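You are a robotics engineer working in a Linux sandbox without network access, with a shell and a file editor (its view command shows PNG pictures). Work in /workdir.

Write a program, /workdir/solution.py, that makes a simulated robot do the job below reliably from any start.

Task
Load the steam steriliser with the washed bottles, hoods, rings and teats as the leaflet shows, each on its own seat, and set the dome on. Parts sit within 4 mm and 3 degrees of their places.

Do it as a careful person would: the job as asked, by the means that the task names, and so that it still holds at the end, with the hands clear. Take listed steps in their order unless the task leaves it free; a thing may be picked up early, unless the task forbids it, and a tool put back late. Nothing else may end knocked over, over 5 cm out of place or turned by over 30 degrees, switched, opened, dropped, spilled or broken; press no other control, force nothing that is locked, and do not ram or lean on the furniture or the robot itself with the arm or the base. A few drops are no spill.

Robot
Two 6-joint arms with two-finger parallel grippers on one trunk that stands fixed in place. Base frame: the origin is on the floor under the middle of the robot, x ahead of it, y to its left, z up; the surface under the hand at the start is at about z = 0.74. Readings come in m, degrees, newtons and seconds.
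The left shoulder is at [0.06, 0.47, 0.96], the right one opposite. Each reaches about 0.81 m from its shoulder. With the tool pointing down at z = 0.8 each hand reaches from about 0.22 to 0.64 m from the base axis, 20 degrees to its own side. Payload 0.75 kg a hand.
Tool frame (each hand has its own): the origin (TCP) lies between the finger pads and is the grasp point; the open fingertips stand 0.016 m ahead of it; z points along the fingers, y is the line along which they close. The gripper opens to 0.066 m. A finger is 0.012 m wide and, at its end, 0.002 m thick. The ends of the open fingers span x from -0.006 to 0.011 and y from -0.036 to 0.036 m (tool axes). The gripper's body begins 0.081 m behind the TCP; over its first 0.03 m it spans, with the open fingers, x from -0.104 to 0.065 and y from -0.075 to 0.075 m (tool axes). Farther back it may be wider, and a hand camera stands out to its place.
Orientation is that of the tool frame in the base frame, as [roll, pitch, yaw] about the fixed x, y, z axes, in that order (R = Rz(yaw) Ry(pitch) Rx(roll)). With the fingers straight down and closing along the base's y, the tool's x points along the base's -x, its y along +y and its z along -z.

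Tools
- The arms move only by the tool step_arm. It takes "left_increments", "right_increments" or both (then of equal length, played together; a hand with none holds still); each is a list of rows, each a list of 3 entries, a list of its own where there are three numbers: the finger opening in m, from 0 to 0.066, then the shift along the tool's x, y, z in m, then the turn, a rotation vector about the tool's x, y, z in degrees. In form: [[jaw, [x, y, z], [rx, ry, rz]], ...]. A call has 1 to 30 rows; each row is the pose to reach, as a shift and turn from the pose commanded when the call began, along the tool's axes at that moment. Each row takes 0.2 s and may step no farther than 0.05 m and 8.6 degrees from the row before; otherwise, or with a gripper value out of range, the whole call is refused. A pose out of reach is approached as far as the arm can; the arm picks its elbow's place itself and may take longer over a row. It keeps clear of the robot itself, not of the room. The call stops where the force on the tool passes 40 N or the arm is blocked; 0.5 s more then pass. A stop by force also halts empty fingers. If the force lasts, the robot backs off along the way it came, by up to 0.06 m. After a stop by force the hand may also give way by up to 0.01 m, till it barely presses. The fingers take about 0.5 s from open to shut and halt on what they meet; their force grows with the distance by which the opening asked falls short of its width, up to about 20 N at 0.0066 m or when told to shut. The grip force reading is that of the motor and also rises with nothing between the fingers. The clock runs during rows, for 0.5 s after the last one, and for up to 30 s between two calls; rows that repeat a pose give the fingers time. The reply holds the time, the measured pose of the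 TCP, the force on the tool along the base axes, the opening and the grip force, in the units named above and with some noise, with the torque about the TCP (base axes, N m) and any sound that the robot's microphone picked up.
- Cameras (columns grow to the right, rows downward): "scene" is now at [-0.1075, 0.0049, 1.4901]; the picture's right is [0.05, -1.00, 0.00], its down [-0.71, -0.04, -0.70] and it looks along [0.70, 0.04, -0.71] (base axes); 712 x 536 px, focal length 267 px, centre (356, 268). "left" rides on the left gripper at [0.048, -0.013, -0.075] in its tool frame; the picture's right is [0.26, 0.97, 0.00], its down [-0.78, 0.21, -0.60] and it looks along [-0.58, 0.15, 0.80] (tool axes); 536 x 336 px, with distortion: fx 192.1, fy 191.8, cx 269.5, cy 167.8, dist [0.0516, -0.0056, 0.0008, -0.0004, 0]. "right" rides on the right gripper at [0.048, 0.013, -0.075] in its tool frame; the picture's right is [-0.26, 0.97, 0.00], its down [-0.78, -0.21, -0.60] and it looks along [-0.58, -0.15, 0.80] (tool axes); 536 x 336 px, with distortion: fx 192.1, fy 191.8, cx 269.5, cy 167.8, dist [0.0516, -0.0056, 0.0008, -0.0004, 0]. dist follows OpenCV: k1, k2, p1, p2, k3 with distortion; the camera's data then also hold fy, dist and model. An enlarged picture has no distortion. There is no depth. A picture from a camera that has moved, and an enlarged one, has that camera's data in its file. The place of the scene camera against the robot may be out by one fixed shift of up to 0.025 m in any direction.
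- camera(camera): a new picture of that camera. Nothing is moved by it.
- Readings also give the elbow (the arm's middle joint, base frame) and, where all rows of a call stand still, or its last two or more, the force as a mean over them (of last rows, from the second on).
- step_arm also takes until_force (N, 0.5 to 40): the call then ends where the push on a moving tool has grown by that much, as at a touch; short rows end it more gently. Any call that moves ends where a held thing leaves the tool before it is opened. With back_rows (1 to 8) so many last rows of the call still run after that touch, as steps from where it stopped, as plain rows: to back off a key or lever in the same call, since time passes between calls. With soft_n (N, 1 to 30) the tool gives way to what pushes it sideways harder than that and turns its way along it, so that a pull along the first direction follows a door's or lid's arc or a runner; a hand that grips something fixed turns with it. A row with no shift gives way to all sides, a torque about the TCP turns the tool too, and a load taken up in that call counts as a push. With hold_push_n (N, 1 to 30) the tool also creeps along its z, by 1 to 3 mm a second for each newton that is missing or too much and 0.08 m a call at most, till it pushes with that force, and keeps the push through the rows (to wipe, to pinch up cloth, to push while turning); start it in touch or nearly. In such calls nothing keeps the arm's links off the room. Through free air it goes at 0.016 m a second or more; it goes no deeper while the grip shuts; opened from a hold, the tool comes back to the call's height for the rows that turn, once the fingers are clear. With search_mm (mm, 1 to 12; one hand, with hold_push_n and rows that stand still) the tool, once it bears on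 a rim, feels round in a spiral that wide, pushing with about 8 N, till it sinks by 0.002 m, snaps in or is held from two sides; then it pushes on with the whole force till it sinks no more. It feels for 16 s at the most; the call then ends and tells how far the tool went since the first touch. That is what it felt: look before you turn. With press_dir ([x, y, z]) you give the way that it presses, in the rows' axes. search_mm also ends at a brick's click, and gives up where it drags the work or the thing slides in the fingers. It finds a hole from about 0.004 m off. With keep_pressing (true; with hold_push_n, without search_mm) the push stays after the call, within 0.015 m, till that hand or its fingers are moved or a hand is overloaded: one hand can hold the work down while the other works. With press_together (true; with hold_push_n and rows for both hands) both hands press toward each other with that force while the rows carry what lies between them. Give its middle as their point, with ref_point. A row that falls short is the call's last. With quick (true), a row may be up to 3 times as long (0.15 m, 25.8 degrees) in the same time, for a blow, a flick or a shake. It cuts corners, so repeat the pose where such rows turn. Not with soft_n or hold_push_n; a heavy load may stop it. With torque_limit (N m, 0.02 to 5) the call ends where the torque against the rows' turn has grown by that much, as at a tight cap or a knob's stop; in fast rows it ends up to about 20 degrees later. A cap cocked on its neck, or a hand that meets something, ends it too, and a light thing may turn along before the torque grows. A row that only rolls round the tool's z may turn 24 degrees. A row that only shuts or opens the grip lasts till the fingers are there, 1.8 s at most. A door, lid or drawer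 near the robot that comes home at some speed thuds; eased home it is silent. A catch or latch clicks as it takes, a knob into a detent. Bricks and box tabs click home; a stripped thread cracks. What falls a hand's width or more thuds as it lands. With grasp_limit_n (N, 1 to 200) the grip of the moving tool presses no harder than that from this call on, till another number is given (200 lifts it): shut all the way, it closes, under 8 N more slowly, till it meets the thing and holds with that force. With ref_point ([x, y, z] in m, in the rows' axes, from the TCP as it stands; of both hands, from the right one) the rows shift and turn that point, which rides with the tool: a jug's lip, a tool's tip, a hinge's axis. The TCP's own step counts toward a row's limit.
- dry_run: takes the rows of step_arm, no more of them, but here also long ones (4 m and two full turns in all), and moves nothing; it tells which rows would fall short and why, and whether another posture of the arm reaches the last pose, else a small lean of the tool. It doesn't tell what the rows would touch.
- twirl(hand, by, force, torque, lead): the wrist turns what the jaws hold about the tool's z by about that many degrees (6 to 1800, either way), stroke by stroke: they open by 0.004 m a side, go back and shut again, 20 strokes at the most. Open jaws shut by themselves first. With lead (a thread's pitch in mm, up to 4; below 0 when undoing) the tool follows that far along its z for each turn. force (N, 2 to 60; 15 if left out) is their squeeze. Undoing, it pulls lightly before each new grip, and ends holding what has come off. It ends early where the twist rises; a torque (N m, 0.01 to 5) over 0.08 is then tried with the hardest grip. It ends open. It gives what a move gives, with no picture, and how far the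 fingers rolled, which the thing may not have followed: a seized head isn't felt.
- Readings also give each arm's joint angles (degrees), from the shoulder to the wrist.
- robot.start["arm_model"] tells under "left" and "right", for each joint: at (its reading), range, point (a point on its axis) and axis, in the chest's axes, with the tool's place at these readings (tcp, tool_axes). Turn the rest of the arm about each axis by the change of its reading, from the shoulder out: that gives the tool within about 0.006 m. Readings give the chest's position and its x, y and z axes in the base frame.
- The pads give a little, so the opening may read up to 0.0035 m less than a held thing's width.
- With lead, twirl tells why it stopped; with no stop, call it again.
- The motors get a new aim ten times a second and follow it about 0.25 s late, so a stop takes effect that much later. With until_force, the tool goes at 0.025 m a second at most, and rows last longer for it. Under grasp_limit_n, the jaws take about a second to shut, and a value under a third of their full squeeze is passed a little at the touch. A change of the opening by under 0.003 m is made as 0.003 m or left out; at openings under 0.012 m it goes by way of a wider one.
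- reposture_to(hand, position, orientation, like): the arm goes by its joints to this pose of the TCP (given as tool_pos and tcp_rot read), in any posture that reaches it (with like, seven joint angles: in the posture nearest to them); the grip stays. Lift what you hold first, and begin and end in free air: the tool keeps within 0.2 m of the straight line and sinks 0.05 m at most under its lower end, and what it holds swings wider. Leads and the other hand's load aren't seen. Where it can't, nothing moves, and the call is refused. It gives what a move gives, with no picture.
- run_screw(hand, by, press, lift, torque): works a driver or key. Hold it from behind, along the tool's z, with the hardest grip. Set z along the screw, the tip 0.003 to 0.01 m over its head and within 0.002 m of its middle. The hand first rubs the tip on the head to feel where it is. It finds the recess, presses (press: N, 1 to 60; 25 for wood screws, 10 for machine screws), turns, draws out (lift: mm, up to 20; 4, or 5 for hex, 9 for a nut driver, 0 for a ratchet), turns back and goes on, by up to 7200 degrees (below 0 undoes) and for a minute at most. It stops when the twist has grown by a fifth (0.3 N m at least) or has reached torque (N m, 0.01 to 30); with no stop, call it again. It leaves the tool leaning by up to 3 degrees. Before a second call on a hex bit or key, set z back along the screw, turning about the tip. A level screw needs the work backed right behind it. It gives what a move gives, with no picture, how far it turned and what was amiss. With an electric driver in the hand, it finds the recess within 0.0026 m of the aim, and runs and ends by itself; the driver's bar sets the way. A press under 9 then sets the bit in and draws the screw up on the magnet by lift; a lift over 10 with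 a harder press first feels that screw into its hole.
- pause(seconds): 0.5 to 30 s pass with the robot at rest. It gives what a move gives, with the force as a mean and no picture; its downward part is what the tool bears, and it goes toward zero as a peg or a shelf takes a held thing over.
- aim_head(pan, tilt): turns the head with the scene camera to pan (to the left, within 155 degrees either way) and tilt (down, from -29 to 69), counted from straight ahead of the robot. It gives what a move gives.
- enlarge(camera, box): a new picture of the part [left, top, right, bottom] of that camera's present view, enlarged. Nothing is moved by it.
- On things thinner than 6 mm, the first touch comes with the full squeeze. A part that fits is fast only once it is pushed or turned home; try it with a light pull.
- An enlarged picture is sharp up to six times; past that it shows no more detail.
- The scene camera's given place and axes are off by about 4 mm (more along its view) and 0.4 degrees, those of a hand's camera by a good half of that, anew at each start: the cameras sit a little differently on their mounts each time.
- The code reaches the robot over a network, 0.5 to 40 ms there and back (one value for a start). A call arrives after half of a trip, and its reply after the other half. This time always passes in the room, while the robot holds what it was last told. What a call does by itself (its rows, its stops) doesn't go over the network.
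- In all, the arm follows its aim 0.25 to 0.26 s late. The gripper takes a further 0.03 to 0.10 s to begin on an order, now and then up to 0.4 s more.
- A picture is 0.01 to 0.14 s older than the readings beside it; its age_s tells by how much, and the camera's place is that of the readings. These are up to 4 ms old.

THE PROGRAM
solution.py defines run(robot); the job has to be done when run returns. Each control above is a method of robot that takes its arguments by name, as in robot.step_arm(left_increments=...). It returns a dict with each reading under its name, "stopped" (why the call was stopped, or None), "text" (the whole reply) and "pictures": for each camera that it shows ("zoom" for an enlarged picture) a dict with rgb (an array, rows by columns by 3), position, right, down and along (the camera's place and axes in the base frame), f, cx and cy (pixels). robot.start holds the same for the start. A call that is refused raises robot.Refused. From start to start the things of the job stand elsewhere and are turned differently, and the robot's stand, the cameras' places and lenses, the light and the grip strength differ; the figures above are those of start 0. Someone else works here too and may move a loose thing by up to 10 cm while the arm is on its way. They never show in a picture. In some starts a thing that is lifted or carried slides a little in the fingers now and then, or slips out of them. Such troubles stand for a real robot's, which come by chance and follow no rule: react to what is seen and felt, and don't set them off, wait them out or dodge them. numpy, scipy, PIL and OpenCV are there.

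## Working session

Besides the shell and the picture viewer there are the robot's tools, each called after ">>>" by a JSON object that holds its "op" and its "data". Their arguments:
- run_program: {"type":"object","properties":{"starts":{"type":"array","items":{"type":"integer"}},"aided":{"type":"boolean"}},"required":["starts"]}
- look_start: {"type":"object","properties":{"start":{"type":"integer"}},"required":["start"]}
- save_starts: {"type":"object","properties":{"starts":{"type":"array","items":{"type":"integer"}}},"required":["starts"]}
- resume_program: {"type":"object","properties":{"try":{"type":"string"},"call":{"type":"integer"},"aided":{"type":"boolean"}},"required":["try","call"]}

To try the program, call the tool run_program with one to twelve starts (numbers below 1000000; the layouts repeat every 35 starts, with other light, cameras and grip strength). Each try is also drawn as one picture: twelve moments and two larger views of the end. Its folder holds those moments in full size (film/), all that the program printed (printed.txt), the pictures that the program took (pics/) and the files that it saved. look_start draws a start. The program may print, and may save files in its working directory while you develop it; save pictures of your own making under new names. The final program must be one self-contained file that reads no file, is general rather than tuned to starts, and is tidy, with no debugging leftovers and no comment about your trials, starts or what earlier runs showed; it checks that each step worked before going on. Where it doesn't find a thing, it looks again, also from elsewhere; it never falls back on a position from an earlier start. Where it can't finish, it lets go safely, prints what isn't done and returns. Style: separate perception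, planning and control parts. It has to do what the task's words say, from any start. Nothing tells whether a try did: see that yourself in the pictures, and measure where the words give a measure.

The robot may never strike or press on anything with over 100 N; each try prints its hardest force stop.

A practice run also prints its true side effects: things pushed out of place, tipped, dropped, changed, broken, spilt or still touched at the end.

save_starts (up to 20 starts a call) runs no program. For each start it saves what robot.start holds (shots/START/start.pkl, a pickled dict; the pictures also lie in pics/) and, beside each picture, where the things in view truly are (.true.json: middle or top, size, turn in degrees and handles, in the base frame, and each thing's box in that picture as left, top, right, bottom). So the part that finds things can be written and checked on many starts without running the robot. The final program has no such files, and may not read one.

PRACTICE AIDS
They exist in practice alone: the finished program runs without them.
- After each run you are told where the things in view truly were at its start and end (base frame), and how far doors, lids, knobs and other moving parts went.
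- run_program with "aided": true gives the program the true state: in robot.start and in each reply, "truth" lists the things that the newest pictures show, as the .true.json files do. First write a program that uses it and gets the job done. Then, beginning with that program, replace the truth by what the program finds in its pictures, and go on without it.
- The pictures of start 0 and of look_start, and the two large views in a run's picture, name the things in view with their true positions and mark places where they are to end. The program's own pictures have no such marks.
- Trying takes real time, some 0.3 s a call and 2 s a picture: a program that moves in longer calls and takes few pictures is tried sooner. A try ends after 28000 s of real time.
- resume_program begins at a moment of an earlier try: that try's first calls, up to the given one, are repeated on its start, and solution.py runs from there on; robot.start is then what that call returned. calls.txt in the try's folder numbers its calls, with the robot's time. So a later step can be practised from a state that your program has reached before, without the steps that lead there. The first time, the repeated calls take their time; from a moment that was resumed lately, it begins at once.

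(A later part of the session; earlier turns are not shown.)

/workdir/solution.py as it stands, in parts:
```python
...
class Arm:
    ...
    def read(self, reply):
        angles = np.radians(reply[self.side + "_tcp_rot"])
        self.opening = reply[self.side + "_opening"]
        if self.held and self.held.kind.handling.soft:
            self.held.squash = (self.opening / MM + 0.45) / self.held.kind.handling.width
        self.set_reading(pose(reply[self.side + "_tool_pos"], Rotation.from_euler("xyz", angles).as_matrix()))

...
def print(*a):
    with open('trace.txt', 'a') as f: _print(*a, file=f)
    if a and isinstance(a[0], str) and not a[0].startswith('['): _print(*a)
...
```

```bash
cd /workdir && cat src/40_seeing.py src/50_planning.py
```

```text
# =====================================================================================
# Perception: what the cameras tell about the room and the hands
# =====================================================================================

WORKSPACE = (0.15, -0.52, 0.80, 0.72)       # x0, y0, x1, y1 of the table top that is searched
ENLARGEMENT = 4
GAZES = [(0, 50), (15, 42), (-15, 42)]      # pans and tilts of the head that are tried if the steriliser is not seen


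def standing_doubt(thing, shift):
    """How a thing at rest may be off."""
    askew = tilt_of(thing.place) > 2
    return doubt(shift, 2 if askew else 0.8, 3 * askew, 0.7 * shift if thing.kind.period else 0)


def grip_doubt(thing, slide):
    """How a held thing may be off, in the tool's axes: it slides and turns most readily between the pads."""
    sideways, twist = (0.7 + 0.1 * slide) * MM, 0.8 + 0.4 * slide
    twists = about(PAD - thing.local[:3, 3], np.diag([slide * MM, sideways, slide * MM, twist, 1.5 * slide, twist]))
    return block_diag(twists, 0.03) if thing.kind.handling.soft else twists


class Eyes:
    """Keeps the room, and the hands' calibrations, in step with the pictures."""

    def __init__(self, robot, arms, room):
        self.robot, self.arms, self.room = robot, arms, room
        self.overview = robot.start["pictures"]["scene"]
        self.scene_camera = Frame(camera_pose(self.overview))
        self.levelled = False
        self.gazes, self.dice = itertools.cycle(GAZES), np.random.default_rng(0)
        self.strays, self.rechecked = set(), set()

    def turn_head(self):
        pan, tilt = next(self.gazes)
        self.robot.aim_head(pan=pan, tilt=tilt)
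        self.overview = self.robot.camera(camera="scene")["pictures"]["scene"]
        self.scene_camera.local = camera_pose(self.overview)

    def scene_picture(self, points):
        """Enlarged scene pictures round the points, joined into one, with the arms left out."""
        whole = Picture(self.overview, self.scene_camera)
        pixels = np.clip(whole.project(apply(inverse(self.scene_camera.place), points)), 0, whole.size)
        tile = whole.size // ENLARGEMENT
        counts = np.clip(np.ceil(np.ptp(pixels, axis=0) / tile), 1, ENLARGEMENT).astype(int)
        corner = np.clip((pixels.min(0) + pixels.max(0) - counts * tile) / 2, 0, whole.size - counts * tile).astype(int)
        tiles = [[self.robot.enlarge(camera="scene", box=[int(edge) for edge in (*start, *(start + tile))])["pictures"]["zoom"]
                  for start in (corner + tile * [column, row] for column in range(counts[0]))] for row in range(counts[1])]
        joined = np.vstack([np.hstack([data["rgb"] for data in row]) for row in tiles])
        picture = Picture({**tiles[0][0], "rgb": joined}, self.scene_camera)
        ball = 45 * MM * np.r_[np.eye(3), -np.eye(3)]
        for arm in self.arms:
            for prism in hand_prisms(arm.side, arm.opening):
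                picture.cover(apply(arm.tool.place, prism.reshape(-1, 3)))
            joints = arm.chain.links(arm.joints)[[1, 2, 4], :3, 3]
            for one, other in zip(joints, joints[1:]):
                picture.cover(np.r_[one + ball, other + ball])
        return picture

    def close_up(self, thing):
        return self.scene_picture([apply(thing.place, thing.shape.middle)])

    def hand_picture(self, arm):
        data = self.robot.camera(camera=arm.side)["pictures"][arm.side]
        picture = Picture(data, arm.camera)
        if not arm.mount_known and arm.held is None:
            fingers = Thing(None, np.eye(4), arm.tool, fingertip_shape(arm.opening))
            unknowns = np.kron(np.eye(2), arm.camera.local[:3, :3]) @ doubt(1.3, 2.6, 0.15, 0.15)
            fit = locate(arm.camera, unknowns, [picture], [fingers], [])
            if support(fit) > 0.7:
                arm.camera.local, arm.mount_known = fit.local, True
        for prism in finger_prisms(arm.opening):
            picture.cover(apply(arm.tool.place, prism.reshape(-1, 3)))
        return picture

    def orient(self, arm, picture, landmarks):
        """Find where the hand truly is from things whose places are known; tells whether that worked."""
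        unknowns = arm.calibration.doubt(arm.joints)
        starts = [None, *self.dice.normal(size=(12 if arm.calibration.lost else 0, 6))]
        fit = max((locate(arm.tool, unknowns, [picture], landmarks, self.room, start) for start in starts),
                  key=lambda fit: support(fit) - 0.005 * norm(fit.change) ** 2)
        trusted = support(fit) > 0.45 and sum(fit.found.values()) >= 25 and norm(fit.change) < 7
        if trusted:
            arm.calibration.learn(arm.joints, fit)
            arm.set_reading(arm.reading)
        return trusted

    def note_strays(self, arm, picture):
        """Note the loose things near a hand that its picture should show and does not; each counts once."""
        for thing in filter(self.room.is_loose, set(self.room) - self.rechecked - {arm.held}):
            if norm(thing.position - arm.tool.position) < 0.25:
                outline = Outline(picture, thing, self.room)
                if len(outline) >= 20 and np.mean(outline.match(4)[1] > 0.4) < 0.2:
                    self.strays.add(thing)

    def look(self, arm, unsure=None):
        """Take a hand picture and orient the hand by all that stands still, but for one thing."""
        picture = self.hand_picture(arm)
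        if self.orient(arm, picture, [thing for thing in self.room if thing not in (unsure, arm.held)]):
            self.note_strays(arm, picture)
        return picture

    def fit(self, thing, unknowns, *pictures):
        """Fit a thing, as one body with what is seen to ride on it."""
        riders = [rider for rider in self.room.riders(thing) if rider.kind.count > 1 and not self.room.is_covered(rider)]
        return locate(thing, unknowns, pictures, [thing, *riders], self.room)

    def refit(self, thing, picture, unknowns):
        """Correct a thing's place from a picture; tells whether it was seen."""
        fit = self.fit(thing, unknowns, picture)
        seen = support(fit) > 0.4 and norm(fit.change) < 5
        if seen:
            thing.local = fit.local
        return seen

    def see_in_hand(self, arm, picture):
        """Correct the place of a held thing: near where it was gripped, unless the picture clearly shows that it slid."""
        thing = arm.held
        thing.local = arm.grip
        firm, slid = (self.fit(thing, grip_doubt(thing, slide), picture) for slide in (0.7, 6))
        fit = slid if support(slid) > support(firm) + 0.15 or norm(firm.change) > 3.5 else firm
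        seen = support(fit) > 0.4
        if seen:
            thing.local = fit.local
        if thing.kind is DOME:      # its rim hangs too far below the hand's own camera
            seen = self.refit(thing, self.close_up(thing), about(PAD - thing.local[:3, 3], doubt(0.3, 0.3, 2, 2)))
        if fit is slid or thing.kind is DOME:
            arm.grip = thing.local
        return seen

    def see_at_rest(self, thing, *pictures):
        """The fit of a thing that rests on something: level, unless the pictures clearly show it askew."""
        yaw = 2 if thing.kind.period else 0
        wide = doubt(4, 4, 6, yaw) if thing.kind.handling else doubt(4, yaw=yaw)
        level, askew = (self.fit(thing, unknowns, *pictures) for unknowns in (doubt(1.5, 0.7, 0.5, yaw), wide))
        leaning = miss(askew.local, thing.local)[2] > 4 * askew.spread[3:5].max()
        return askew if support(askew) > support(level) + (0.05 if leaning else 0.17) else level

    def confirm(self, thing, picture):
        """Follow a shift of a thing; False where the picture has a free view of its place and does not show it."""
        fit = self.see_at_rest(thing, picture)
        if support(fit) > 0.6 and fit.expected[thing] >= 30:
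            thing.local = fit.local
            self.room.settle(thing)
        return fit.expected[thing] < 20 or support(fit) > (0.25 if self.room.is_seated(thing) else 0.45)

    def missing(self, kind):
        return kind.count - len(self.room.of_kind(kind))

    def take_in(self, kind, picture, places, unknowns, least=0.55):
        """Add a thing at that one of the places where it fits the picture best, if it fits well."""
        thing, fits = Thing(kind, None), []
        for thing.local in places:
            fits.append(self.fit(thing, unknowns, picture))
        best = max(fits, key=support)
        if support(best) > least:
            thing.local = best.local
            self.room.append(thing)
            self.room.settle(thing)

    def find(self, kind, picture):
        """Add the missing things of a kind that the picture shows upright, on free ground or on their seats."""
        unknowns = doubt(3, 0 if self.levelled else 12, 0, 5 if kind.period else 0)
        peaks = scan(picture, kind, WORKSPACE, TABLE + 2 * MM) if self.missing(kind) else []
        for _, place in peaks[:4 * self.missing(kind) + 8]:
            spot = self.room.ground(place[:3, 3])
            if self.missing(kind) and not self.room.is_taken(spot, kind.radius):
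                yaws = range(-kind.period // 2, max(kind.period // 2, 1), 15)
                self.take_in(kind, picture, [upright(spot, yaw) for yaw in yaws], unknowns)
        for seat, _ in self.room.free_seats(kind):
            if self.missing(kind):
                self.take_in(kind, picture, [seat], unknowns / 2)

    def find_tray(self, picture):
        peaks = [peak for yaw in range(-40, 41, 8) for peak in scan(picture, TRAY, WORKSPACE, TABLE, rot([0, 0, yaw]), 4)]
        if peaks:
            self.take_in(TRAY, picture, [max(peaks, key=lambda peak: peak[0])[1]], doubt(8, yaw=4), 0.35)

    def level_scene_camera(self, steriliser, picture):
        """Move the scene camera's frame so that the steriliser stands upright on the table."""
        self.refit(steriliser, picture, doubt(12, 12, 0.5, 2))
        standing = upright([*steriliser.position[:2], TABLE], bearing(steriliser.place[:3, 0]))
        self.scene_camera.local = standing @ inverse(steriliser.place) @ self.scene_camera.local
        steriliser.local, self.levelled = standing, True

    def survey(self):
        """Look over the whole table: forget the things that have gone, and find those that are missing."""
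        x0, y0, x1, y1 = WORKSPACE
        picture = self.scene_picture([(x, y, z) for x in (x0, x1) for y in (y0, y1) for z in (TABLE, TABLE + 0.1)])
        self.strays, self.rechecked = set(), self.rechecked | self.strays
        for thing in list(self.room):
            if not (self.room.is_covered(thing) or self.confirm(thing, picture)):
                self.room.remove(thing)
        self.find(STERILISER, picture)
        if not self.levelled:
            if not self.room:
                self.turn_head()
                raise Setback("the steriliser is not to be seen")
            self.level_scene_camera(self.room[0], picture)
        if self.missing(TRAY):
            self.find_tray(picture)
        for kind in (DOME, RACK, RING, TEAT, BOTTLE, HOOD):
            self.find(kind, picture)
        return picture
# =====================================================================================
# Planning: what goes where, in which grip, by which way
# =====================================================================================

# start and goal are poses of the thing, each turned so that the tool is at `pose @ grip`.
Move = namedtuple("Move", "cost arm thing grip start goal")
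TILTS = (0, 10, 20, 30, 37, 44, 50, 56)
FINGER_PLAY = 6 * MM
TRAVEL_MARGIN = 9 * MM
LOOKOUTS = [(0.25, 0.25), (0.3, 0.1), (0.42, 0.25), (0.42, 0.45), (0.25, 0.45)]      # for the left hand; mirrored for the right
# What must be kept clear of, as pillars (x, y, radius, top): the table, and the robot's own stand.
SURROUNDINGS = [(0, 0, 9, TABLE), (-8.815, 0, 9, 0.835), (0.06, 0.47, 0.1, 0.99), (0.06, -0.47, 0.1, 0.99)]


def grip_of(kind, tilt):
    """The tool's pose in the frame of the thing that it holds."""
    axes = tool_axes(0, tilt)
    return pose(kind.handling.height * MM * UP - axes @ (PAD - kind.handling.depth * MM * UP), axes)


def open_width(kind):
    return min(WIDE_OPEN, kind.handling.width * MM + 2 * FINGER_PLAY)


def pillars_of(thing):
    x, y, z0, z1, radius = thing.kind.bulk.T
    foot, head = apply(thing.place, np.c_[x, y, z0]), apply(thing.place, np.c_[x, y, z1])
    top = np.maximum(foot[:, 2], head[:, 2]) + radius * norm(thing.place[:2, 2])
    return np.c_[(foot + head)[:, :2] / 2, radius + np.linalg.norm((head - foot)[:, :2], axis=1) / 2, top]


def bulk_points(kind):
    """Points over the ends of a thing's cylinders."""
    return np.concatenate([revolve(share * radius, z, 2 * np.pi * spread(2 * np.pi * share * radius, 10 * MM)) + [x, y, 0]
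                           for x, y, *ends, radius in kind.bulk for z in ends
                           for share in np.linspace(0, 1, 2 + int(radius / 0.012))])


def offsets(points, pillars, within):
    """For the pillars and points that come within a distance: which points, how far beside, and how far above."""
    low, high = points.min(0), points.max(0)
    outside = np.linalg.norm(pillars[:, :2] - np.clip(pillars[:, :2], low[:2], high[:2]), axis=1) - pillars[:, 2]
    x, y, radius, top = pillars[(outside < within) & (low[2] - pillars[:, 3] < within)].T[:, :, None]
    near = points[:, 2] < top.max(initial=0) + within
    return near, np.hypot(points[near, 0] - x, points[near, 1] - y) - radius, points[near, 2] - top


def clearances(points, padding, pillars, within=30 * MM):
    """The least distance of the padded points from each pillar that is near."""
    near, beside, above = offsets(points, pillars, within)
    gaps = np.where(np.minimum(beside, above) > 0, np.hypot(beside, above), np.maximum(beside, above))
    return np.r_[(gaps - padding[near]).min(1, initial=within), within]


def lift_needed(points, pillars, margin):
    """How far the points must rise to clear the pillars by a margin."""
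    _, beside, above = offsets(points, pillars, margin)
    return (margin - above[beside < margin]).max(initial=0.0)


class Planner:
    """Chooses moves and routes for the room as it is known."""

    def __init__(self, arms, room):
        self.arms, self.room = arms, room

    def pillars(self, *without):
        leaflet = [[thing.position[0] + 0.21 + 1, thing.position[1], 1, 1.02] for thing in self.room.of_kind(STERILISER)]
        return np.vstack([SURROUNDINGS, *leaflet, *(pillars_of(thing) for thing in self.room if thing not in without)])

    def next_seat(self, kind):
        """The free seat, with its carrier, that is farthest from the left arm, which has to reach over the nearer ones."""
        return max(self.room.free_seats(kind), key=lambda seat: norm(seat[0][:3, 3] - self.arms[0].chain.shoulder))

    def stances(self, arm, kind, place, grip, pillars):
        """The best few ways (cost, the place turned about the thing's axis) to hold a thing there in this grip."""
        hand = hand_points(arm.side, open_width(kind))
        padding = np.interp(hand[:, 2], [-80 * MM, 10 * MM], [4 * MM, 0])
        ahead = bearing(place[:3, 3] - arm.chain.shoulder)
        options = []
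        for angle in range(0, 360, kind.period or 10):
            turned = place @ upright([0, 0, 0], angle)
            ends = [raised(turned @ grip, lift * MM) for lift in (0, kind.handling.lift + 10)]
            aside, tilt = abs(wrap(tool_yaw(ends[0]) - ahead)), 180 - tilt_of(ends[0])
            stretch = max(arm.chain.stretch(end) for end in ends)
            if aside < 130 and tilt < 65 and stretch < 0.62:
                gaps = clearances(apply(ends[0], hand), padding, pillars)
                if gaps.min() > 0:
                    cost = (4 * np.exp(-gaps / (4 * MM)).sum() + 0.3 * (aside / 90) ** 2 + 0.2 * ((tilt - 15) / 30) ** 2
                            + math.exp((stretch - 0.595) / 0.015))
                    options.append((cost, turned, ends))
        reachable = (option[:2] for option in sorted(options, key=lambda option: option[0])
                     if all(arm.reaches(end, 9 * MM) for end in option[2]))
        return list(itertools.islice(reachable, 3))

    def turned_for_grip(self, arm, goal):
        """The goal of the held thing, turned anew for the way in which it now sits in the hand; None if there is no way."""
        thing, grip = arm.held, inverse(arm.held.local)
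        stances = self.stances(arm, thing.kind, goal, grip, self.pillars(thing))
        return next((turned for _, turned in stances if self.has_route(arm, arm.tool.place, turned, thing, grip)), None)

    def moves(self, arm, starts, goal):
        """The ways for an arm to bring one of several like things, {thing: its pose}, to the goal."""
        kind = next(iter(starts)).kind
        for grip in (grip_of(kind, tilt) for tilt in TILTS):
            for thing, place in starts.items():
                gives = self.stances(arm, kind, goal, grip, self.pillars(thing))
                takes = self.stances(arm, kind, place, grip, self.pillars(thing)) if gives else []
                for (take_cost, start), (give_cost, end) in itertools.product(takes, gives):
                    turn = norm(difference(end, start)[3:]) / 90
                    yield Move(take_cost + give_cost + turn * (1.0 if kind.period else 0.1), arm, thing, grip, start, end)

    def has_route(self, arm, tool, goal, thing, grip):
        return self.route(arm, tool, goal @ grip, TRAVEL_MARGIN + 6 * MM, thing, grip, 3 * MM)[1]

    def direct_move(self, arms, starts, goal):
        """The best move for which there is a whole route, or None."""
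        moves = sorted((move for arm in arms for move in self.moves(arm, starts, goal)), key=lambda move: move.cost)
        return next((move for move in moves[:60]
                     if self.has_route(move.arm, move.start @ move.grip, move.goal, move.thing, move.grip)), None)

    def free_spots(self, thing):
        """Poses on the bare table to the right of the steriliser at which a thing has room."""
        base, radius = self.room.of_kind(STERILISER)[0].position, thing.kind.radius
        others = self.pillars(thing)[1:]
        spots = [base + [x, y, 0] for x in np.arange(-0.115, 0.12, 0.015) for y in np.arange(-0.38, -0.1, 0.015)]
        return [upright(spot, bearing(thing.place[:3, 0])) for spot in spots
                if np.min(np.linalg.norm(others[:, :2] - spot[:2], axis=1) - others[:, 2]) > radius + 15 * MM]

    def next_move(self, things, goal):
        """The move that seats one of the things, or else one that hands it on to the other arm by way of the table."""
        move = self.direct_move(self.arms, {thing: thing.place for thing in things}, goal)
        if move:
            return move
        for thing, (giver, taker) in itertools.product(things, itertools.permutations(self.arms)):
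            for spot in sorted(self.free_spots(thing), key=lambda spot: norm(spot[:3, 3] - taker.chain.shoulder))[:12:3]:
                move = self.direct_move([giver], {thing: thing.place}, spot)
                if move and self.direct_move([taker], {thing: spot}, goal):
                    return move
        return None

    def viewpoint(self, move):
        """A pose of the tool, short of the thing, from which its camera sees it well."""
        short = move.start @ pose([-50 * MM, 0, 40 * MM])
        steep = short @ grip_of(move.thing.kind, min(20, 180 - tilt_of(move.grip)))
        return steep if move.arm.reaches(raised(steep, 40 * MM), 3 * MM) else short @ move.grip

    @staticmethod
    def lookouts(arm, kind):
        """Poses from which a hand's camera looks over its side of the table, well above any thing of this kind."""
        side, height = np.sign(arm.chain.shoulder[1]), TABLE + max(kind.bulk[:, 3].max(), 0.09) + 0.05
        spots = [np.array([x, y * side, height]) for x, y in LOOKOUTS]
        return [pose(spot, tool_axes(bearing(spot - arm.chain.shoulder), 0)) for spot in spots]

    def route(self, arm, start, end, margin, load=None, grip=None, slack=0.0):
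        """Poses of the tool that lead up from the start and across to the lowest clear pose over the end.

        The list is cut where the arm's reach ends; the second result tells whether it is whole.
        """
        body = hand_points(arm.side, arm.jaw if load is None else open_width(load.kind))
        if load is not None:
            body = np.r_[body, apply(inverse(grip), bulk_points(load.kind))]
        pillars = self.pillars(load, *self.room.riders(load)) if load else self.pillars()
        middle = between(start, end, 0.5)
        aside = [wrap(tool_yaw(place) - bearing(place[:3, 3] - arm.chain.shoulder)) for place in (start, middle, end)]
        if abs(wrap(aside[1] - (aside[0] + aside[2]) / 2)) > 90:
            middle = twisted(middle, np.r_[0, 0, 0, 0, 0, 180])
        count = 1 + int(norm(difference(end, start) / [0.03, 0.03, 1, 16, 16, 16]))
        across = [between(one, other, share) for one, other in ((start, middle), (middle, end))
                  for share in np.arange(count) / count] + [end]
        least = np.array([place[2, 3] + lift_needed(apply(place, body), pillars, margin) for place in across])
        for i, place in enumerate(across):
            while least[i] < 1.2 and arm.chain.cramped(arm.joints_for(raised(place, least[i] - place[2, 3])), 6):
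                least[i] += 10 * MM
        least = np.max([least, np.r_[least[1:], 0], np.r_[0, least[:-1]]], 0)
        heights = np.minimum(np.maximum.accumulate(least), np.maximum.accumulate(least[::-1])[::-1])
        path = [raised(place, height - place[2, 3]) for place, height in zip(across, heights)]
        path = path[:1] + list(itertools.takewhile(lambda place: arm.reaches(place, slack), path[1:]))
        return path, len(path) == len(across)
```

```bash
cd /workdir && cat src/60_control.py; cat dev/ev.sh; cat dev/build.py; cat dev/hooks.py
```

```text
# =====================================================================================
# Control
# =====================================================================================

class Setback(Exception):
    """A step did not go as planned; the job goes on after a new look at the room."""


FAST, SLOW = (22 * MM, 6.0), (10 * MM, 3.0)      # the longest shift and turn of a row


def eased(length):
    """How far along a way of so many full rows each row ends, with a gentle start and finish."""
    count = math.ceil(length + min(2 * length, 3))
    speeds = np.minimum(np.minimum(np.arange(1, count + 1), np.arange(count, 0, -1)), 4)
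    return length * np.cumsum(speeds) / speeds.sum()


class Arm:
    """One arm. `tool` is the best estimate of where its hand truly is, and all goals are true poses."""

    STILL = 0.04        # a joint with less than this to go keeps its command

    def __init__(self, robot, side):
        self.robot, self.side = robot, side
        self.chain = Chain(side, robot.start)
        self.calibration, self.friction = Calibration(self.chain), Friction()
        self.tool = Frame(np.eye(4))
        self.held = self.grip = self.taken_from = None      # `grip`: the held thing's pose in the hand since it last slid
        self.read(robot.start)
        self.command, self.jaw = self.reading, WIDE_OPEN
        self.camera = Frame(inverse(self.reading) @ camera_pose(robot.start["pictures"][side]), self.tool)
        self.mount_known = False

    def read(self, reply):
        angles = np.radians(reply[self.side + "_tcp_rot"])
        self.opening = reply[self.side + "_opening"]
        if self.held and self.held.kind.handling.soft:
            self.held.squash = (self.opening / MM + 0.45) / self.held.kind.handling.width
        self.set_reading(pose(reply[self.side + "_tool_pos"], Rotation.from_euler("xyz", angles).as_matrix()))

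    def set_reading(self, reading):
        self.reading, self.joints = reading, self.chain.joints(reading)
        self.tool.local = twisted(reading, self.calibration.error(self.joints))

    def forget_calibration(self):
        self.calibration = Calibration(self.chain)
        self.set_reading(self.reading)

    def reading_for(self, goal):
        """What the motors read when the hand truly has this pose."""
        reading = goal
        for _ in range(3):
            reading = twisted(goal, -self.calibration.error(self.chain.joints(reading)))
        return reading

    def joints_for(self, goal):
        return self.chain.joints(self.reading_for(goal))

    def reaches(self, goal, slack=0.0):
        reading = self.reading_for(goal)
        joints = self.chain.joints(reading)
        return (0.147 + slack < self.chain.stretch(reading) < 0.602 - slack and not self.chain.cramped(joints, slack / MM)
                and np.all(np.abs(joints - self.chain.limits.mean(1)) < np.ptp(self.chain.limits, axis=1) / 2 - 4))

    def uncertainty(self, goal):
        """Standard deviation of where the hand would truly be at this goal."""
        return float(np.linalg.norm(self.calibration.doubt(self.chain.joints(goal))[:3], 2))

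    def follow(self, path, pace=SLOW):
        """Go through the poses in straight lines, leading each joint by its friction."""
        path = [self.tool.place, *path]
        steps = [difference(end, start) for start, end in zip(path, path[1:])]
        rows = np.cumsum([0] + [max(norm(step[:3]) / pace[0], norm(step[3:]) / pace[1], 1e-6) for step in steps])
        first, anchor, aim, ways = self.joints, self.joints.copy(), self.chain.joints(self.command), np.zeros(6)
        commands = []
        for progress in np.interp(eased(rows[-1]), rows, np.arange(len(path))):
            leg = min(int(progress), len(steps) - 1)
            joints = self.joints_for(twisted(path[leg], steps[leg] * (progress - leg)))
            moving = np.abs(joints - anchor) > self.STILL
            ways[moving], anchor[moving] = np.sign(joints - anchor)[moving], joints[moving]
            lag = self.friction.lag(self.chain.loads(self.chain.links(joints)), ways)
            aim = np.where(ways != 0, joints - lag, aim)
            commands.append(self.chain.links(aim)[-1])
        self.send(commands + commands[-1:])
        self.friction.learn(self.chain.loads(self.chain.links(self.joints)), ways, self.joints - aim, norm(self.joints - first))

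    def send(self, commands, **options):
        poses = [self.command]
        for command in commands:
            step = difference(command, poses[-1])
            count = math.ceil(max(norm(step[:3]) / 0.049, norm(step[3:]) / 8.4, 1))
            poses += [between(poses[-1], command, (i + 1) / count) for i in range(count)]
        for chunk in np.array_split(np.array(poses[1:]), math.ceil((len(poses) - 1) / 30)):
            steps = inverse(self.command) @ chunk
            rows = [[self.jaw, step[:3, 3].tolist(), rot_vector(step[:3, :3]).tolist()] for step in steps]
            try:
                reply = self.robot.step_arm(**{self.side + "_increments": rows}, **options)
            except self.robot.Refused as refusal:
                raise Setback(f"a move of the {self.side} arm was refused: {refusal}") from refusal
            self.read(reply)
            self.command = chunk[-1]
            if reply["stopped"]:
                self.command = self.reading
                raise Setback(f"the {self.side} arm was stopped: {reply['stopped']}")

    def bring(self, frame, goal, tolerances, tries=4):
        """Move a frame that rides on the hand to a goal, and correct until the motors read it there."""
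        for _ in range(tries):
            self.follow([goal @ inverse(frame.place) @ self.tool.place])
            if np.all(miss(frame.place, goal) < tolerances):
                break

    def set_jaw(self, opening, **options):
        self.jaw = float(opening)
        self.send([self.command] * 3, **options)

    def feels(self, kind):
        """Whether the shut fingers stand as far apart as they would on such a thing."""
        return -9 < self.opening / MM - kind.handling.width < 5

    def grasp(self, thing):
        self.set_jaw(0, grasp_limit_n=thing.kind.handling.squeeze)
        if not self.feels(thing.kind):
            self.set_jaw(open_width(thing.kind))
            raise Setback(f"the fingers missed the {thing.kind.name}")
        self.held, self.taken_from = thing, thing.place
        thing.attach(self.tool)
        off_centre = apply(thing.local, apply(inverse(thing.local), PAD) * UP)[1]
        self.grip = thing.local = pose([0, -off_centre, 0]) @ thing.local

    def release(self):
        thing, self.held = self.held, None
        thing.attach(None)
        thing.squash = 1.0
        self.set_jaw(open_width(thing.kind))
for d in runs/$1_start*; do echo "== $d"; grep -E "SETBACK|SLID|REPLANNED|LOWER|NOTE|END|Traceback|ASKEW" $d/trace.txt | cut -c1-${2:-170}; done
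import glob,sys
parts=[open(f).read() for f in sorted(glob.glob('/workdir/src/*.py'))]
text=''.join(p.rstrip('\n')+'\n\n\n' for p in parts).rstrip('\n')+'\n'
for f in sys.argv[1:]: text+='\n\n'+open(f).read()
open('/workdir/solution.py','w').write(text)
print(len(text.splitlines()),'lines')
# ---- development hooks (not part of the final program)
import pickle, time
np.set_printoptions(precision=4, suppress=True, linewidth=170)
LOG = []
class Recorder:
    def __init__(s, robot):
        s._r = robot; s.start = robot.start; s.Refused = robot.Refused; s.n = 0; s.clock = 0; s.truth = robot.start.get('truth')
    def __getattr__(s, name):
        def call(**kw):
            r = getattr(s._r, name)(**kw); s.n += 1; s.clock = r.get('clock', s.clock); s.last = r
            if r.get('truth'): s.truth = r['truth']
            LOG.append(('call', s.n, name, kw, {k: (v if k != 'pictures' else {c: {a: b for a, b in d.items() if a != 'rgb'} for c, d in v.items()}) for k, v in r.items()}))
            return r
        return call
def draw(picture, things, others, scale=1.5, gamma=0.7, cover=True):
    im = (255 * (np.clip(picture.rgb[:, :, ::-1], 0, 255) / 255.) ** gamma).astype('uint8')
    if cover:
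        c, _ = cv2.findContours(picture.covered, cv2.RETR_LIST, cv2.CHAIN_APPROX_NONE); cv2.drawContours(im, c, -1, (0, 160, 0), 1)
    im = cv2.resize(im, None, fx=scale, fy=scale, interpolation=cv2.INTER_CUBIC)
    for t in things:
        o = Outline(picture, t, others)
        if not len(o): continue
        off, sure = o.match(2)
        for i, px in enumerate(o.pixels):
            c = (0, 0, 255) if sure[i] < 0.4 else (255, 0, 0) if abs(off[i]) < 1.2 else (0, 255, 255)
            cv2.circle(im, tuple((((px + 0.5) * scale - 0.5) * 8).astype(int).tolist()), 8, c, -1, cv2.LINE_AA, 3)
    return im
NAMES = {'steriliser': 'steriliser', 'rack': 'rack', 'hood': 'hood', 'bottle': 'bottle', 'ring': 'ring', 'teat': 'teat', 'dome': 'dome'}
def versus_truth(things, truth):
    if not truth: return
    S = [t for t in truth if 'steriliser' in t['name'] and 'dome' not in t['name']]
    own = [t for t in things if t.kind is STERILISER]
    off = own[0].position[:2] - S[0]['centre'][:2] if S and own else np.zeros(2)
    print('world offset', (off * 1000).round(1))
    for t in things:
        c = [u for u in truth if t.kind.name in u['name']]
        if not c: print('  ', t.kind.name, t.position); continue
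        u = min(c, key=lambda u: norm(t.position[:2] - off - u['centre'][:2]))
        print('  ', t.kind.name, t.position, 'err', ((t.position[:2] - off - u['centre'][:2]) * 1000).round(1), 'yaw', round(bearing(t.place[:3, 0]), 1), u['yaw'] + 90)
```

```bash
cd /workdir && grep -n "dome" runs/027_start49/trace.txt | cut -c1-220 | tail -70; cat dev/trace.py
```

```text
577:[549 707s] PICK dome right tilt 30 yaws 30 40 (0.594 -0.263 0.740) -> (0.368 -0.114 0.740)
582:[553 712s]   refit dome   True sup 0.95 n 202 chi 0.4 (-0.8 -0.3 -0.3 0.0 0.0 0.0) sd (0.4 0.2 0.4)
588:[561 720s]   refit dome   True sup 0.92 n 144 chi 1.3 (1.3 0.9 -0.6 0.0 0.0 0.0) sd (0.3 0.1 0.2)
591:[565 726s]   refit dome held scene True sup 0.93 n 227 chi 4.2 (1.5 -0.3 0.9 -0.1 -0.2 0.3) sd (0.1 0.2 0.2 2.7 0.2 3.1)
592:[565 726s]   inhand dome True  sup 0.96 chi 1.3 (-2.0 0.0 0.4 -0.1 -0.5 0.0) sup 0.95 chi 0.2 (-2.0 0.0 0.3 -0.1 -0.5 -0.0) n 134 sq 1.000
596:[569 731s]   refit dome held scene True sup 0.92 n 194 chi 1.0 (0.1 -0.5 0.1 -0.2 0.1 0.3) sd (0.2 0.2 0.3 2.8 0.3 3.1)
597:[569 731s]   inhand dome True  sup 0.97 chi 1.8 (1.3 0.9 0.3 -0.1 0.1 0.1) sup 0.97 chi 0.3 (1.3 0.9 0.3 -0.1 0.1 0.1) n 134 sq 1.000
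598:[569 731s] PUT dome  grip error (-0.5 -0.2 0.8 -0.4 -0.0 -0.6)
602:[577 741s]   refit dome held scene True sup 0.96 n 217 chi 0.3 (-0.4 0.1 0.1 0.0 0.1 -0.0) sd (0.2 0.2 0.2 2.7 0.2 3.1)
603:[577 741s]   inhand dome True  sup 0.88 chi 0.5 (-0.1 0.5 0.3 -0.1 -0.1 0.1) sup 0.88 chi 0.2 (-0.1 0.5 0.2 -0.1 -0.1 0.1) n 134 sq 1.000
606:[581 744s]   refit dome held scene True sup 0.96 n 220 chi 1.0 (-0.6 0.1 -0.1 -0.0 0.1 -0.3) sd (0.2 0.2 0.2 2.7 0.2 3.1)
607:[581 744s]   inhand dome True  sup 0.96 chi 0.2 (-0.2 -0.2 0.1 0.1 -0.1 -0.0) sup 0.96 chi 0.0 (-0.2 -0.2 0.1 0.1 -0.1 -0.0) n 133 sq 1.000
610:[587 750s]   refit dome held scene True sup 0.93 n 212 chi 1.0 (-0.7 0.5 -0.1 0.1 0.2 -0.4) sd (0.2 0.2 0.3 2.7 0.2 3.1)
611:[587 750s]   inhand dome True  sup 0.91 chi 0.4 (-0.4 -0.5 0.1 0.1 -0.1 -0.1) sup 0.92 chi 0.2 (-0.4 -0.5 0.1 0.1 -0.1 -0.1) n 134 sq 1.000
614:[591 754s]   refit dome held scene True sup 0.94 n 206 chi 0.9 (-0.4 0.7 -0.1 0.2 0.1 -0.4) sd (0.2 0.2 0.3 2.7 0.3 3.1)
615:[591 754s]   inhand dome True  sup 0.92 chi 0.4 (-0.3 -0.8 0.0 0.2 -0.1 -0.1) sup 0.92 chi 0.2 (-0.3 -0.8 0.0 0.1 -0.1 -0.1) n 134 sq 1.000
618:[594 756s]   refit dome held scene True sup 0.91 n 193 chi 0.2 (-0.8 -0.2 0.0 -0.1 0.3 -0.0) sd (0.2 0.2 0.3 2.8 0.3 3.1)
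619:[594 756s]   inhand dome True  sup 0.94 chi 0.4 (-0.1 -0.8 -0.1 0.1 -0.0 -0.1) sup 0.94 chi 0.2 (-0.1 -0.8 -0.1 0.1 -0.0 -0.1) n 135 sq 1.000
622:[597 758s]   refit dome held scene True sup 0.90 n 188 chi 0.3 (-0.8 -0.6 0.0 -0.2 0.3 0.1) sd (0.2 0.2 0.3 2.8 0.3 3.1)
623:[597 758s]   inhand dome True  sup 0.94 chi 0.3 (-0.7 -0.4 0.5 0.1 -0.3 -0.1) sup 0.94 chi 0.1 (-0.7 -0.4 0.5 0.1 -0.3 -0.1) n 135 sq 1.000
626:[600 760s] REST dome  level 0.89 askew 0.89 n 369 (3.7 0.2 0.2 0.0) askew (3.8 0.2 0.2 0.0) sd 0.1
628:[601 762s] SETBACK the dome is not seen to sit where it was put
629:Setback: the dome is not seen to sit where it was put.
632:[610 768s] PICK dome left tilt 50 yaws -50 -60 (0.364 -0.112 0.740) -> (0.483 0.101 0.800)
635:[613 777s]   refit dome   True sup 0.89 n 181 chi 0.8 (-0.5 0.3 0.6 0.0 0.0 0.0) sd (0.4 0.3 0.4)
641:[621 786s]   refit dome   True sup 0.96 n 90 chi 0.5 (0.4 -0.2 -0.4 0.0 0.0 0.0) sd (0.2 0.2 0.1)
644:[625 792s]   refit dome held scene True sup 0.90 n 174 chi 0.3 (0.0 0.2 -0.1 0.1 0.0 -0.1) sd (0.2 0.2 0.2 3.1 0.2 3.1)
645:[625 792s]   inhand dome True  sup 0.96 chi 0.8 (-0.8 -0.2 1.0 0.0 -0.6 -0.0) sup 0.95 chi 0.1 (-0.7 -0.2 0.9 0.0 -0.6 -0.1) n 76 sq 1.000
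649:[629 797s]   refit dome held scene True sup 0.85 n 220 chi 1.5 (-0.4 -0.0 -0.3 0.0 0.0 0.9) sd (0.1 0.2 0.2 3.0 0.2 3.1)
650:[629 797s]   inhand dome True  sup 0.94 chi 0.4 (-0.1 -0.2 0.0 -0.0 -0.1 -0.0) sup 0.92 chi 0.2 (-0.1 -0.2 -0.0 -0.1 -0.1 -0.1) n 77 sq 1.000
651:[629 797s] PUT dome  grip error (0.4 -0.6 1.8 -0.9 -0.6 -0.8)
655:[633 799s]   refit dome held scene True sup 0.88 n 230 chi 1.8 (-0.1 -0.5 -0.3 -0.0 -0.0 1.1) sd (0.1 0.2 0.2 3.0 0.2 3.0)
656:[633 799s]   inhand dome True  sup 0.92 chi 0.6 (-0.3 0.3 -0.1 0.0 -0.1 0.0) sup 0.95 chi 0.3 (-0.3 0.3 -0.2 0.1 -0.1 0.1) n 77 sq 1.000
659:[639 805s]   refit dome held scene True sup 0.82 n 208 chi 0.9 (0.1 -0.0 -0.2 0.1 -0.1 0.5) sd (0.1 0.2 0.2 3.1 0.2 3.1)
660:[639 805s]   inhand dome True  sup 0.91 chi 0.6 (-0.1 0.3 -0.3 0.1 -0.0 0.0) sup 0.91 chi 0.3 (-0.1 0.3 -0.3 0.1 -0.0 0.1) n 75 sq 1.000
663:[645 810s]   refit dome held scene True sup 0.83 n 203 chi 1.3 (-0.4 -0.4 -0.2 -0.0 0.1 0.8) sd (0.1 0.2 0.2 3.1 0.2 3.1)
664:[645 810s]   inhand dome True  sup 0.90 chi 0.4 (-0.1 0.1 -0.2 0.0 -0.0 -0.0) sup 0.90 chi 0.1 (-0.1 0.1 -0.2 0.1 -0.0 0.0) n 73 sq 1.000
667:[650 814s]   refit dome held scene True sup 0.89 n 153 chi 0.5 (-0.1 0.5 0.1 0.2 0.1 0.0) sd (0.2 0.2 0.2 3.2 0.2 3.1)
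668:[650 814s]   inhand dome True  sup 0.91 chi 0.5 (-0.4 0.5 0.1 -0.0 -0.2 0.1) sup 1.00 chi 0.4 (-0.9 0.7 0.9 0.2 -0.4 0.3) n 47 sq 1.000
671:[654 818s]   refit dome held scene True sup 0.73 n 122 chi 0.9 (-0.0 0.6 -0.0 0.3 0.0 0.4) sd (0.2 0.2 0.2 3.2 0.3 3.1)
672:[654 818s]   inhand dome True  sup 0.96 chi 0.3 (-0.4 -0.3 0.6 0.1 -0.3 -0.1) sup 0.96 chi 0.1 (-1.1 -0.4 1.6 0.1 -0.6 -0.1) n 47 sq 1.000
675:[657 819s]   refit dome held scene True sup 0.66 n 84 chi 0.7 (-0.5 0.8 -0.0 0.3 0.1 0.3) sd (0.2 0.3 0.2 3.2 0.3 3.2)
676:[657 819s]   inhand dome True  sup 0.96 chi 0.4 (-0.5 -0.2 0.6 0.1 -0.3 -0.1) sup 0.96 chi 0.2 (-0.9 -0.5 1.1 0.2 -0.5 -0.1) n 48 sq 1.000
679:[660 821s] REST dome  level 0.77 askew 0.77 n 193 (0.7 0.2 0.1 0.0) askew (0.7 0.2 0.2 0.0) sd 0.1
683:The steriliser is loaded and its dome is on.
# ---- development tracing (not part of the final program)
import traceback
STATE = {'robot': None, 'count': 0, 'limit': 99, 'pics': True}
_print = print
def print(*a):
    with open('trace.txt', 'a') as f: _print(*a, file=f)
    if a and isinstance(a[0], str) and not a[0].startswith('['): _print(*a)
def tag(): return '[%d %.0fs]' % (STATE['robot'].n, STATE['robot'].clock)
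def fm(v, k=1): return '(' + ' '.join('%.*f' % (k, x) for x in v) + ')'
def tw(d): return fm(np.r_[d[:3] * 1000, d[3:]])
_locate = locate
LAST = {}
def locate(frame, unknowns, *a):
    LAST['prev'] = LAST.get('fit'); LAST['fit'] = _locate(frame, unknowns, *a); LAST['U'] = unknowns; LAST.setdefault('all', []).append(LAST['fit'])
    return LAST['fit']
def snapshot(eyes):
    return dict(things=[(t.kind.name, t.place.copy(), [a.side for a in eyes.arms if a.tool is t.parent]) for t in eyes.room],
                arms={a.side: (a.tool.place.copy(), a.camera.local.copy(), a.reading.copy(), a.opening) for a in eyes.arms}, scene=eyes.scene_camera.place.copy())
def patch(cls, name):
    def deco(f):
        old = getattr(cls, name); setattr(cls, name, lambda *a, **k: f(old, *a, **k))
    return deco
@patch(Eyes, 'orient')
def _(old, self, arm, picture, landmarks):
    LAST['all'] = []; before = arm.tool.place; ok = old(self, arm, picture, landmarks); f = max(LAST['all'], key=lambda f: support(f) - 0.005 * norm(f.change) ** 2)
    if len(LAST['all']) > 1: print(tag(), 'LOCK', fm([support(f) for f in LAST['all']], 2))
    print(tag(), '  orient', arm.side[0], ok, 'sup %.2f n %d chi %.1f' % (support(f), sum(f.found.values()), norm(f.change)), tw(difference(f.local, before)), 'sd', tw(np.sqrt(np.diag(LAST['U'] @ f.covariance @ LAST['U'].T))))
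    LOG.append(('state', STATE['robot'].n, 'orient', snapshot(self)))
    LAST['pic'] = picture
    return ok
@patch(Eyes, 'refit')
def _(old, self, thing, picture, unknowns, *a, **k):
    before = thing.place; ok = old(self, thing, picture, unknowns, *a, **k); f = LAST['fit']
    after = f.local if thing.parent is None else thing.parent.place @ f.local
    print(tag(), '  refit', thing.kind.name, 'held' if any(a.held is thing for a in self.arms) else '', 'scene' if picture.camera is self.scene_camera else '', ok, 'sup %.2f n %d chi %.1f' % (support(f), sum(f.found.values()), norm(f.change)), tw(difference(after, before)), 'sd', fm(np.sqrt(np.diag(f.covariance)) * np.linalg.norm(unknowns * np.c_[[1e3, 1e3, 1e3, 1, 1, 1]], axis=0)))
    LOG.append(('state', STATE['robot'].n, 'refit', snapshot(self)))
    if STATE['pics']: cv2.imwrite('v%03d.jpg' % STATE['robot'].n, draw(picture, self.room, self.room, 1.5 if picture.size[0] < 600 else 1))
    return ok
@patch(Arm, 'bring')
def _(old, self, frame, goal, *a, **k):
    n = STATE['robot'].n; r = old(self, frame, goal, *a, **k)
    print(tag(), '  bring', STATE['robot'].n - n, 'calls, z %.1f' % (goal[2, 3] * 1000 - 740), 'left', tw(difference(goal, frame.place)), 'F', STATE['robot'].last[self.side + '_wrist_force'], 'jaw %.1f' % (self.opening * 1000))
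    return r
@patch(Arm, 'set_jaw')
def _(old, self, opening, **k):
    r = old(self, opening, **k); l = STATE['robot'].last
    print(tag(), '  jaw', opening, k, '->', self.opening, l[self.side + '_finger_force'])
    return r
@patch(Job, 'travel')
def _(old, self, arm, goal, *a, **k):
    u = arm.uncertainty(goal); r = old(self, arm, goal, *a, **k)
    print(tag(), '  travel', arm.side[0], r, 'sigma %.1f' % (u * 1000), 'left', tw(difference(goal, arm.tool.place)))
    return r
class Enough(BaseException): pass
@patch(Job, 'pick')
def _(old, self, move):
    if STATE['count'] >= STATE['limit']:
        for arm in self.arms: self.park(arm)
        raise Enough()
    STATE['count'] += 1; STATE['job'] = self; STATE['move'] = move
    print(tag(), 'PICK', move.thing.kind.name, move.arm.side, 'tilt %.0f yaws %.0f %.0f' % (180 - tilt_of(move.grip), bearing(move.start[:3, 0]), bearing(move.goal[:3, 0])), fm(move.start[:3, 3], 3), '->', fm(move.goal[:3, 3], 3))
    return old(self, move)
@patch(Job, 'lower')
def _(old, self, arm, goal):
    t = arm.held
    print(tag(), 'PUT', t.kind.name, '' if norm(difference(goal, STATE['move'].goal)[3:]) < 4 else 'REPLANNED', 'grip error', tw(difference(t.local, inverse(STATE['move'].grip))))
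    STATE['goal'] = goal; r = old(self, arm, goal)
    if not r: print(tag(), 'LOWER FAILED')
    return r
@patch(Eyes, 'see_in_hand')
def _(old, self, arm, picture):
    t = arm.held; grip = arm.grip; fits = []
    self.fit = lambda *a: fits.append(Eyes.fit(self, *a)) or fits[-1]
    r = old(self, arm, picture); del self.fit
    print(tag(), '  inhand', t.kind.name, r, 'SLID' if arm.grip is not grip and t.kind is not DOME else '', *('sup %.2f chi %.1f %s' % (support(f), norm(f.change), tw(difference(f.local, grip))) for f in fits[:2]), 'n', fits[0].expected[t], 'sq %.3f' % (t.squash + .03 * fits[0].change[6:].sum()))
    LOG.append(('state', STATE['robot'].n, 'refit', snapshot(self)))
    if t.kind is not DOME: cv2.imwrite('v%03d.jpg' % STATE['robot'].n, draw(picture, self.room, self.room))
    return r
@patch(Eyes, 'see_at_rest')
def _(old, self, thing, *pictures):
    r = old(self, thing, *pictures); a, b = LAST['prev'], LAST['fit']
    if STATE.get('survey'):
        LAST['gone'].append('%s%s %.2f/%.2f %.1f%s' % (thing.kind.name[:3], '*' if self.room.is_seated(thing) else '', support(a), support(b), miss(r.local, thing.local)[0], ' ASKEW %s' % fm(miss(r.local, thing.local)) if r is b else ''))
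        return r
    print(tag(), 'REST', thing.kind.name, 'ASKEW' if r is b else '', 'level %.2f askew %.2f n %d' % (support(a), support(b), b.expected[thing]), fm(miss(a.local, STATE['goal'])), 'askew', fm(miss(b.local, STATE['goal'])), 'sd %.1f' % b.spread[3:5].max())
    cv2.imwrite('v%03d.jpg' % STATE['robot'].n, draw(pictures[0], self.room, self.room))
    home = thing.local; thing.local = r.local; LOG.append(('state', STATE['robot'].n, 'rest', snapshot(self))); thing.local = home
    return r
@patch(Eyes, 'confirm')
def _(old, self, thing, picture):
    inside = STATE.get('survey'); STATE['survey'] = True; before = thing.place
    if not inside: LAST['gone'] = []
    r = old(self, thing, picture); STATE['survey'] = inside
    if not r: LAST['gone'].append('GONE')
    if not inside: print(tag(), '  carrier', *LAST['gone'], tw(difference(thing.place, before)))
    return r
@patch(Eyes, 'survey')
def _(old, self):
    LAST['gone'] = []; STATE['survey'] = True
    try: p = old(self)
    finally: STATE['survey'] = False
    print(tag(), 'SURVEY', len(self.room), '|'.join(LAST['gone']))
    LOG.append(('state', STATE['robot'].n, 'survey', snapshot(self)))
    cv2.imwrite('s%03d.jpg' % STATE['robot'].n, draw(p, self.room, self.room, 1))
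    return p
_init = Setback.__init__
def _setback(self, *a):
    _init(self, *a); print(tag(), 'SETBACK', *a)
Setback.__init__ = _setback
_run = run
def run(robot):
    robot = STATE['robot'] = Recorder(robot); t = time.time()
    try: _run(robot)
    except Enough: pass
    except BaseException: print(traceback.format_exc())
    finally:
        pickle.dump((LOG, robot.start), open('log.pkl', 'wb'))
        for e in LOG:
            if e[0] == 'call' and (e[4].get('stopped') or 'sound' in e[4].get('text', '')): print('NOTE', e[1], e[4].get('stopped'), [l for l in e[4]['text'].splitlines() if 'sound' in l])
        print('END', tag(), 'real %.0f' % (time.time() - t))
```

```bash
cd /workdir && python3 dev/build.py && python3 - <<'E'
import ast,re,collections
s=open('solution.py').read(); t=ast.parse(s)
words=collections.Counter(n.id for n in ast.walk(t) if isinstance(n,ast.Name) and isinstance(n.ctx,ast.Load))
attrs=collections.Counter(n.attr for n in ast.walk(t) if isinstance(n,ast.Attribute) and isinstance(n.ctx,ast.Load))
for n in t.body:
    if isinstance(n,(ast.FunctionDef,ast.ClassDef)) and not words[n.name]: print('unused top',n.name)
    if isinstance(n,ast.Assign):
        for m in ast.walk(n.targets[0]):
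            if isinstance(m,ast.Name) and not words[m.id]: print('unused const',m.id)
    if isinstance(n,ast.ClassDef):
        for f in n.body:
            if isinstance(f,ast.FunctionDef) and not f.name.startswith('__') and not attrs[f.name]: print('unused method',n.name,f.name)
            if isinstance(f,ast.Assign):
                for m in ast.walk(f.targets[0]):
                    if isinstance(m,ast.Name) and not attrs[m.id]: print('unused cls const',n.name,m.id)
for n in ast.walk(t):
    if isinstance(n,ast.Attribute) and isinstance(n.ctx,ast.Store) and not attrs[n.attr]: print('unused attr',n.attr)
    if isinstance(n,ast.FunctionDef):
        loads={m.id for m in ast.walk(n) if isinstance(m,ast.Name) and isinstance(m.ctx,ast.Load)}
        for a in n.args.args:
            if a.arg not in loads and a.arg!='self': print('unused arg',n.name,a.arg)
        for m in ast.walk(n):
            if isinstance(m,ast.Name) and isinstance(m.ctx,ast.Store) and m.id not in loads and m.id!='_': print('unused local',n.name,m.id)
print(max(len(l) for l in s.splitlines()))
E
grep -n "#" solution.py | grep -v "=====" | cut -c1-150; grep -n "survey()" solution.py
```

```text
1660 lines
unused top levelled
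unused top run
unused arg edges eye
128
20:# Geometry
120:    squash = 1.0        # how far a grip has narrowed it along its y axis
139:# Shapes: the edges that a thing shows to a camera, and what it hides
142:# An edge is told by a contrast: weights of log red, green and blue, and the step that counts as sure.
297:# The things of the job (mm, from each thing's foot)
302:FLOOR = 60.2                    # the steriliser's floor
303:FLANGE = FLOOR + 98.0           # the ledge on its post
309:# shape: all edges; mark: the round ones, to search by; bulk: cylinders (x, y, z0, z1, r) to keep clear of;
310:# radius: of its footprint; period: the turn after which it looks the same (0 if round).
312:# width, height: where the fingers take it; squeeze: N; lift: how far it must rise to be free of its seat;
313:# stages: (height over the seat, sideways tolerance) at which it is lined up on the way down; soft: it gives in a grip;
314:# depth: how much deeper than usual it goes between the fingers.
405:# The leaflet's steps: what is placed, what carries its seats, where these lie, and the height of its foot.
414:SEATED = np.array([3.2, 2.5, 3.0, 2.5])     # the most that a thing may miss its seat by, as `miss` tells it
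497:# The robot: its hand, its joints, and the errors of both
502:PAD = np.array([3.5, 0.0, 12.0]) * MM       # where the fingers touch what they hold, in the tool's frame
504:# The hand as stacks of rectangles (z, x0, x1, y0, y1) in mm; a finger's y counts outward from the opening.
512:HAND_CAMERA = [(-68, 46, 60, 5, 23), (-80, 42, 66, 4, 25), (-100, 30, 58, 4, 25)]      # mirrored on the left hand
698:# Perception: fitting shapes to pictures
701:EDGE_NOISE = 1.0    # pixels; generous, since neighbouring edge points err alike
922:# Perception: what the cameras tell about the room and the hands
925:WORKSPACE = (0.15, -0.52, 0.80, 0.72)       # x0, y0, x1, y1 of the table top that is searched
927:GAZES = [(0, 50), (15, 42), (-15, 42)]      # pans and tilts of the head that are tried if the steriliser is not seen
1045:        if thing.kind is DOME:      # its rim hangs too far below the hand's own camera
1128:# Planning: what goes where, in which grip, by which way
1131:# start and goal are poses of the thing, each turned so that the tool is at `pose @ grip`.
1136:LOOKOUTS = [(0.25, 0.25), (0.3, 0.1), (0.42, 0.25), (0.42, 0.45), (0.25, 0.45)]      # for the left hand; mirrored for the right
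1137:# What must be kept clear of, as pillars (x, y, radius, top): the table, and the robot's own stand.
1309:# Control
1316:FAST, SLOW = (22 * MM, 6.0), (10 * MM, 3.0)      # the longest shift and turn of a row
1329:    STILL = 0.04        # a joint with less than this to go keeps its command
1336:        self.held = self.grip = self.taken_from = None      # `grip`: the held thing's pose in the hand since it last slid
1447:# The job
1645:                self.eyes.survey()
```

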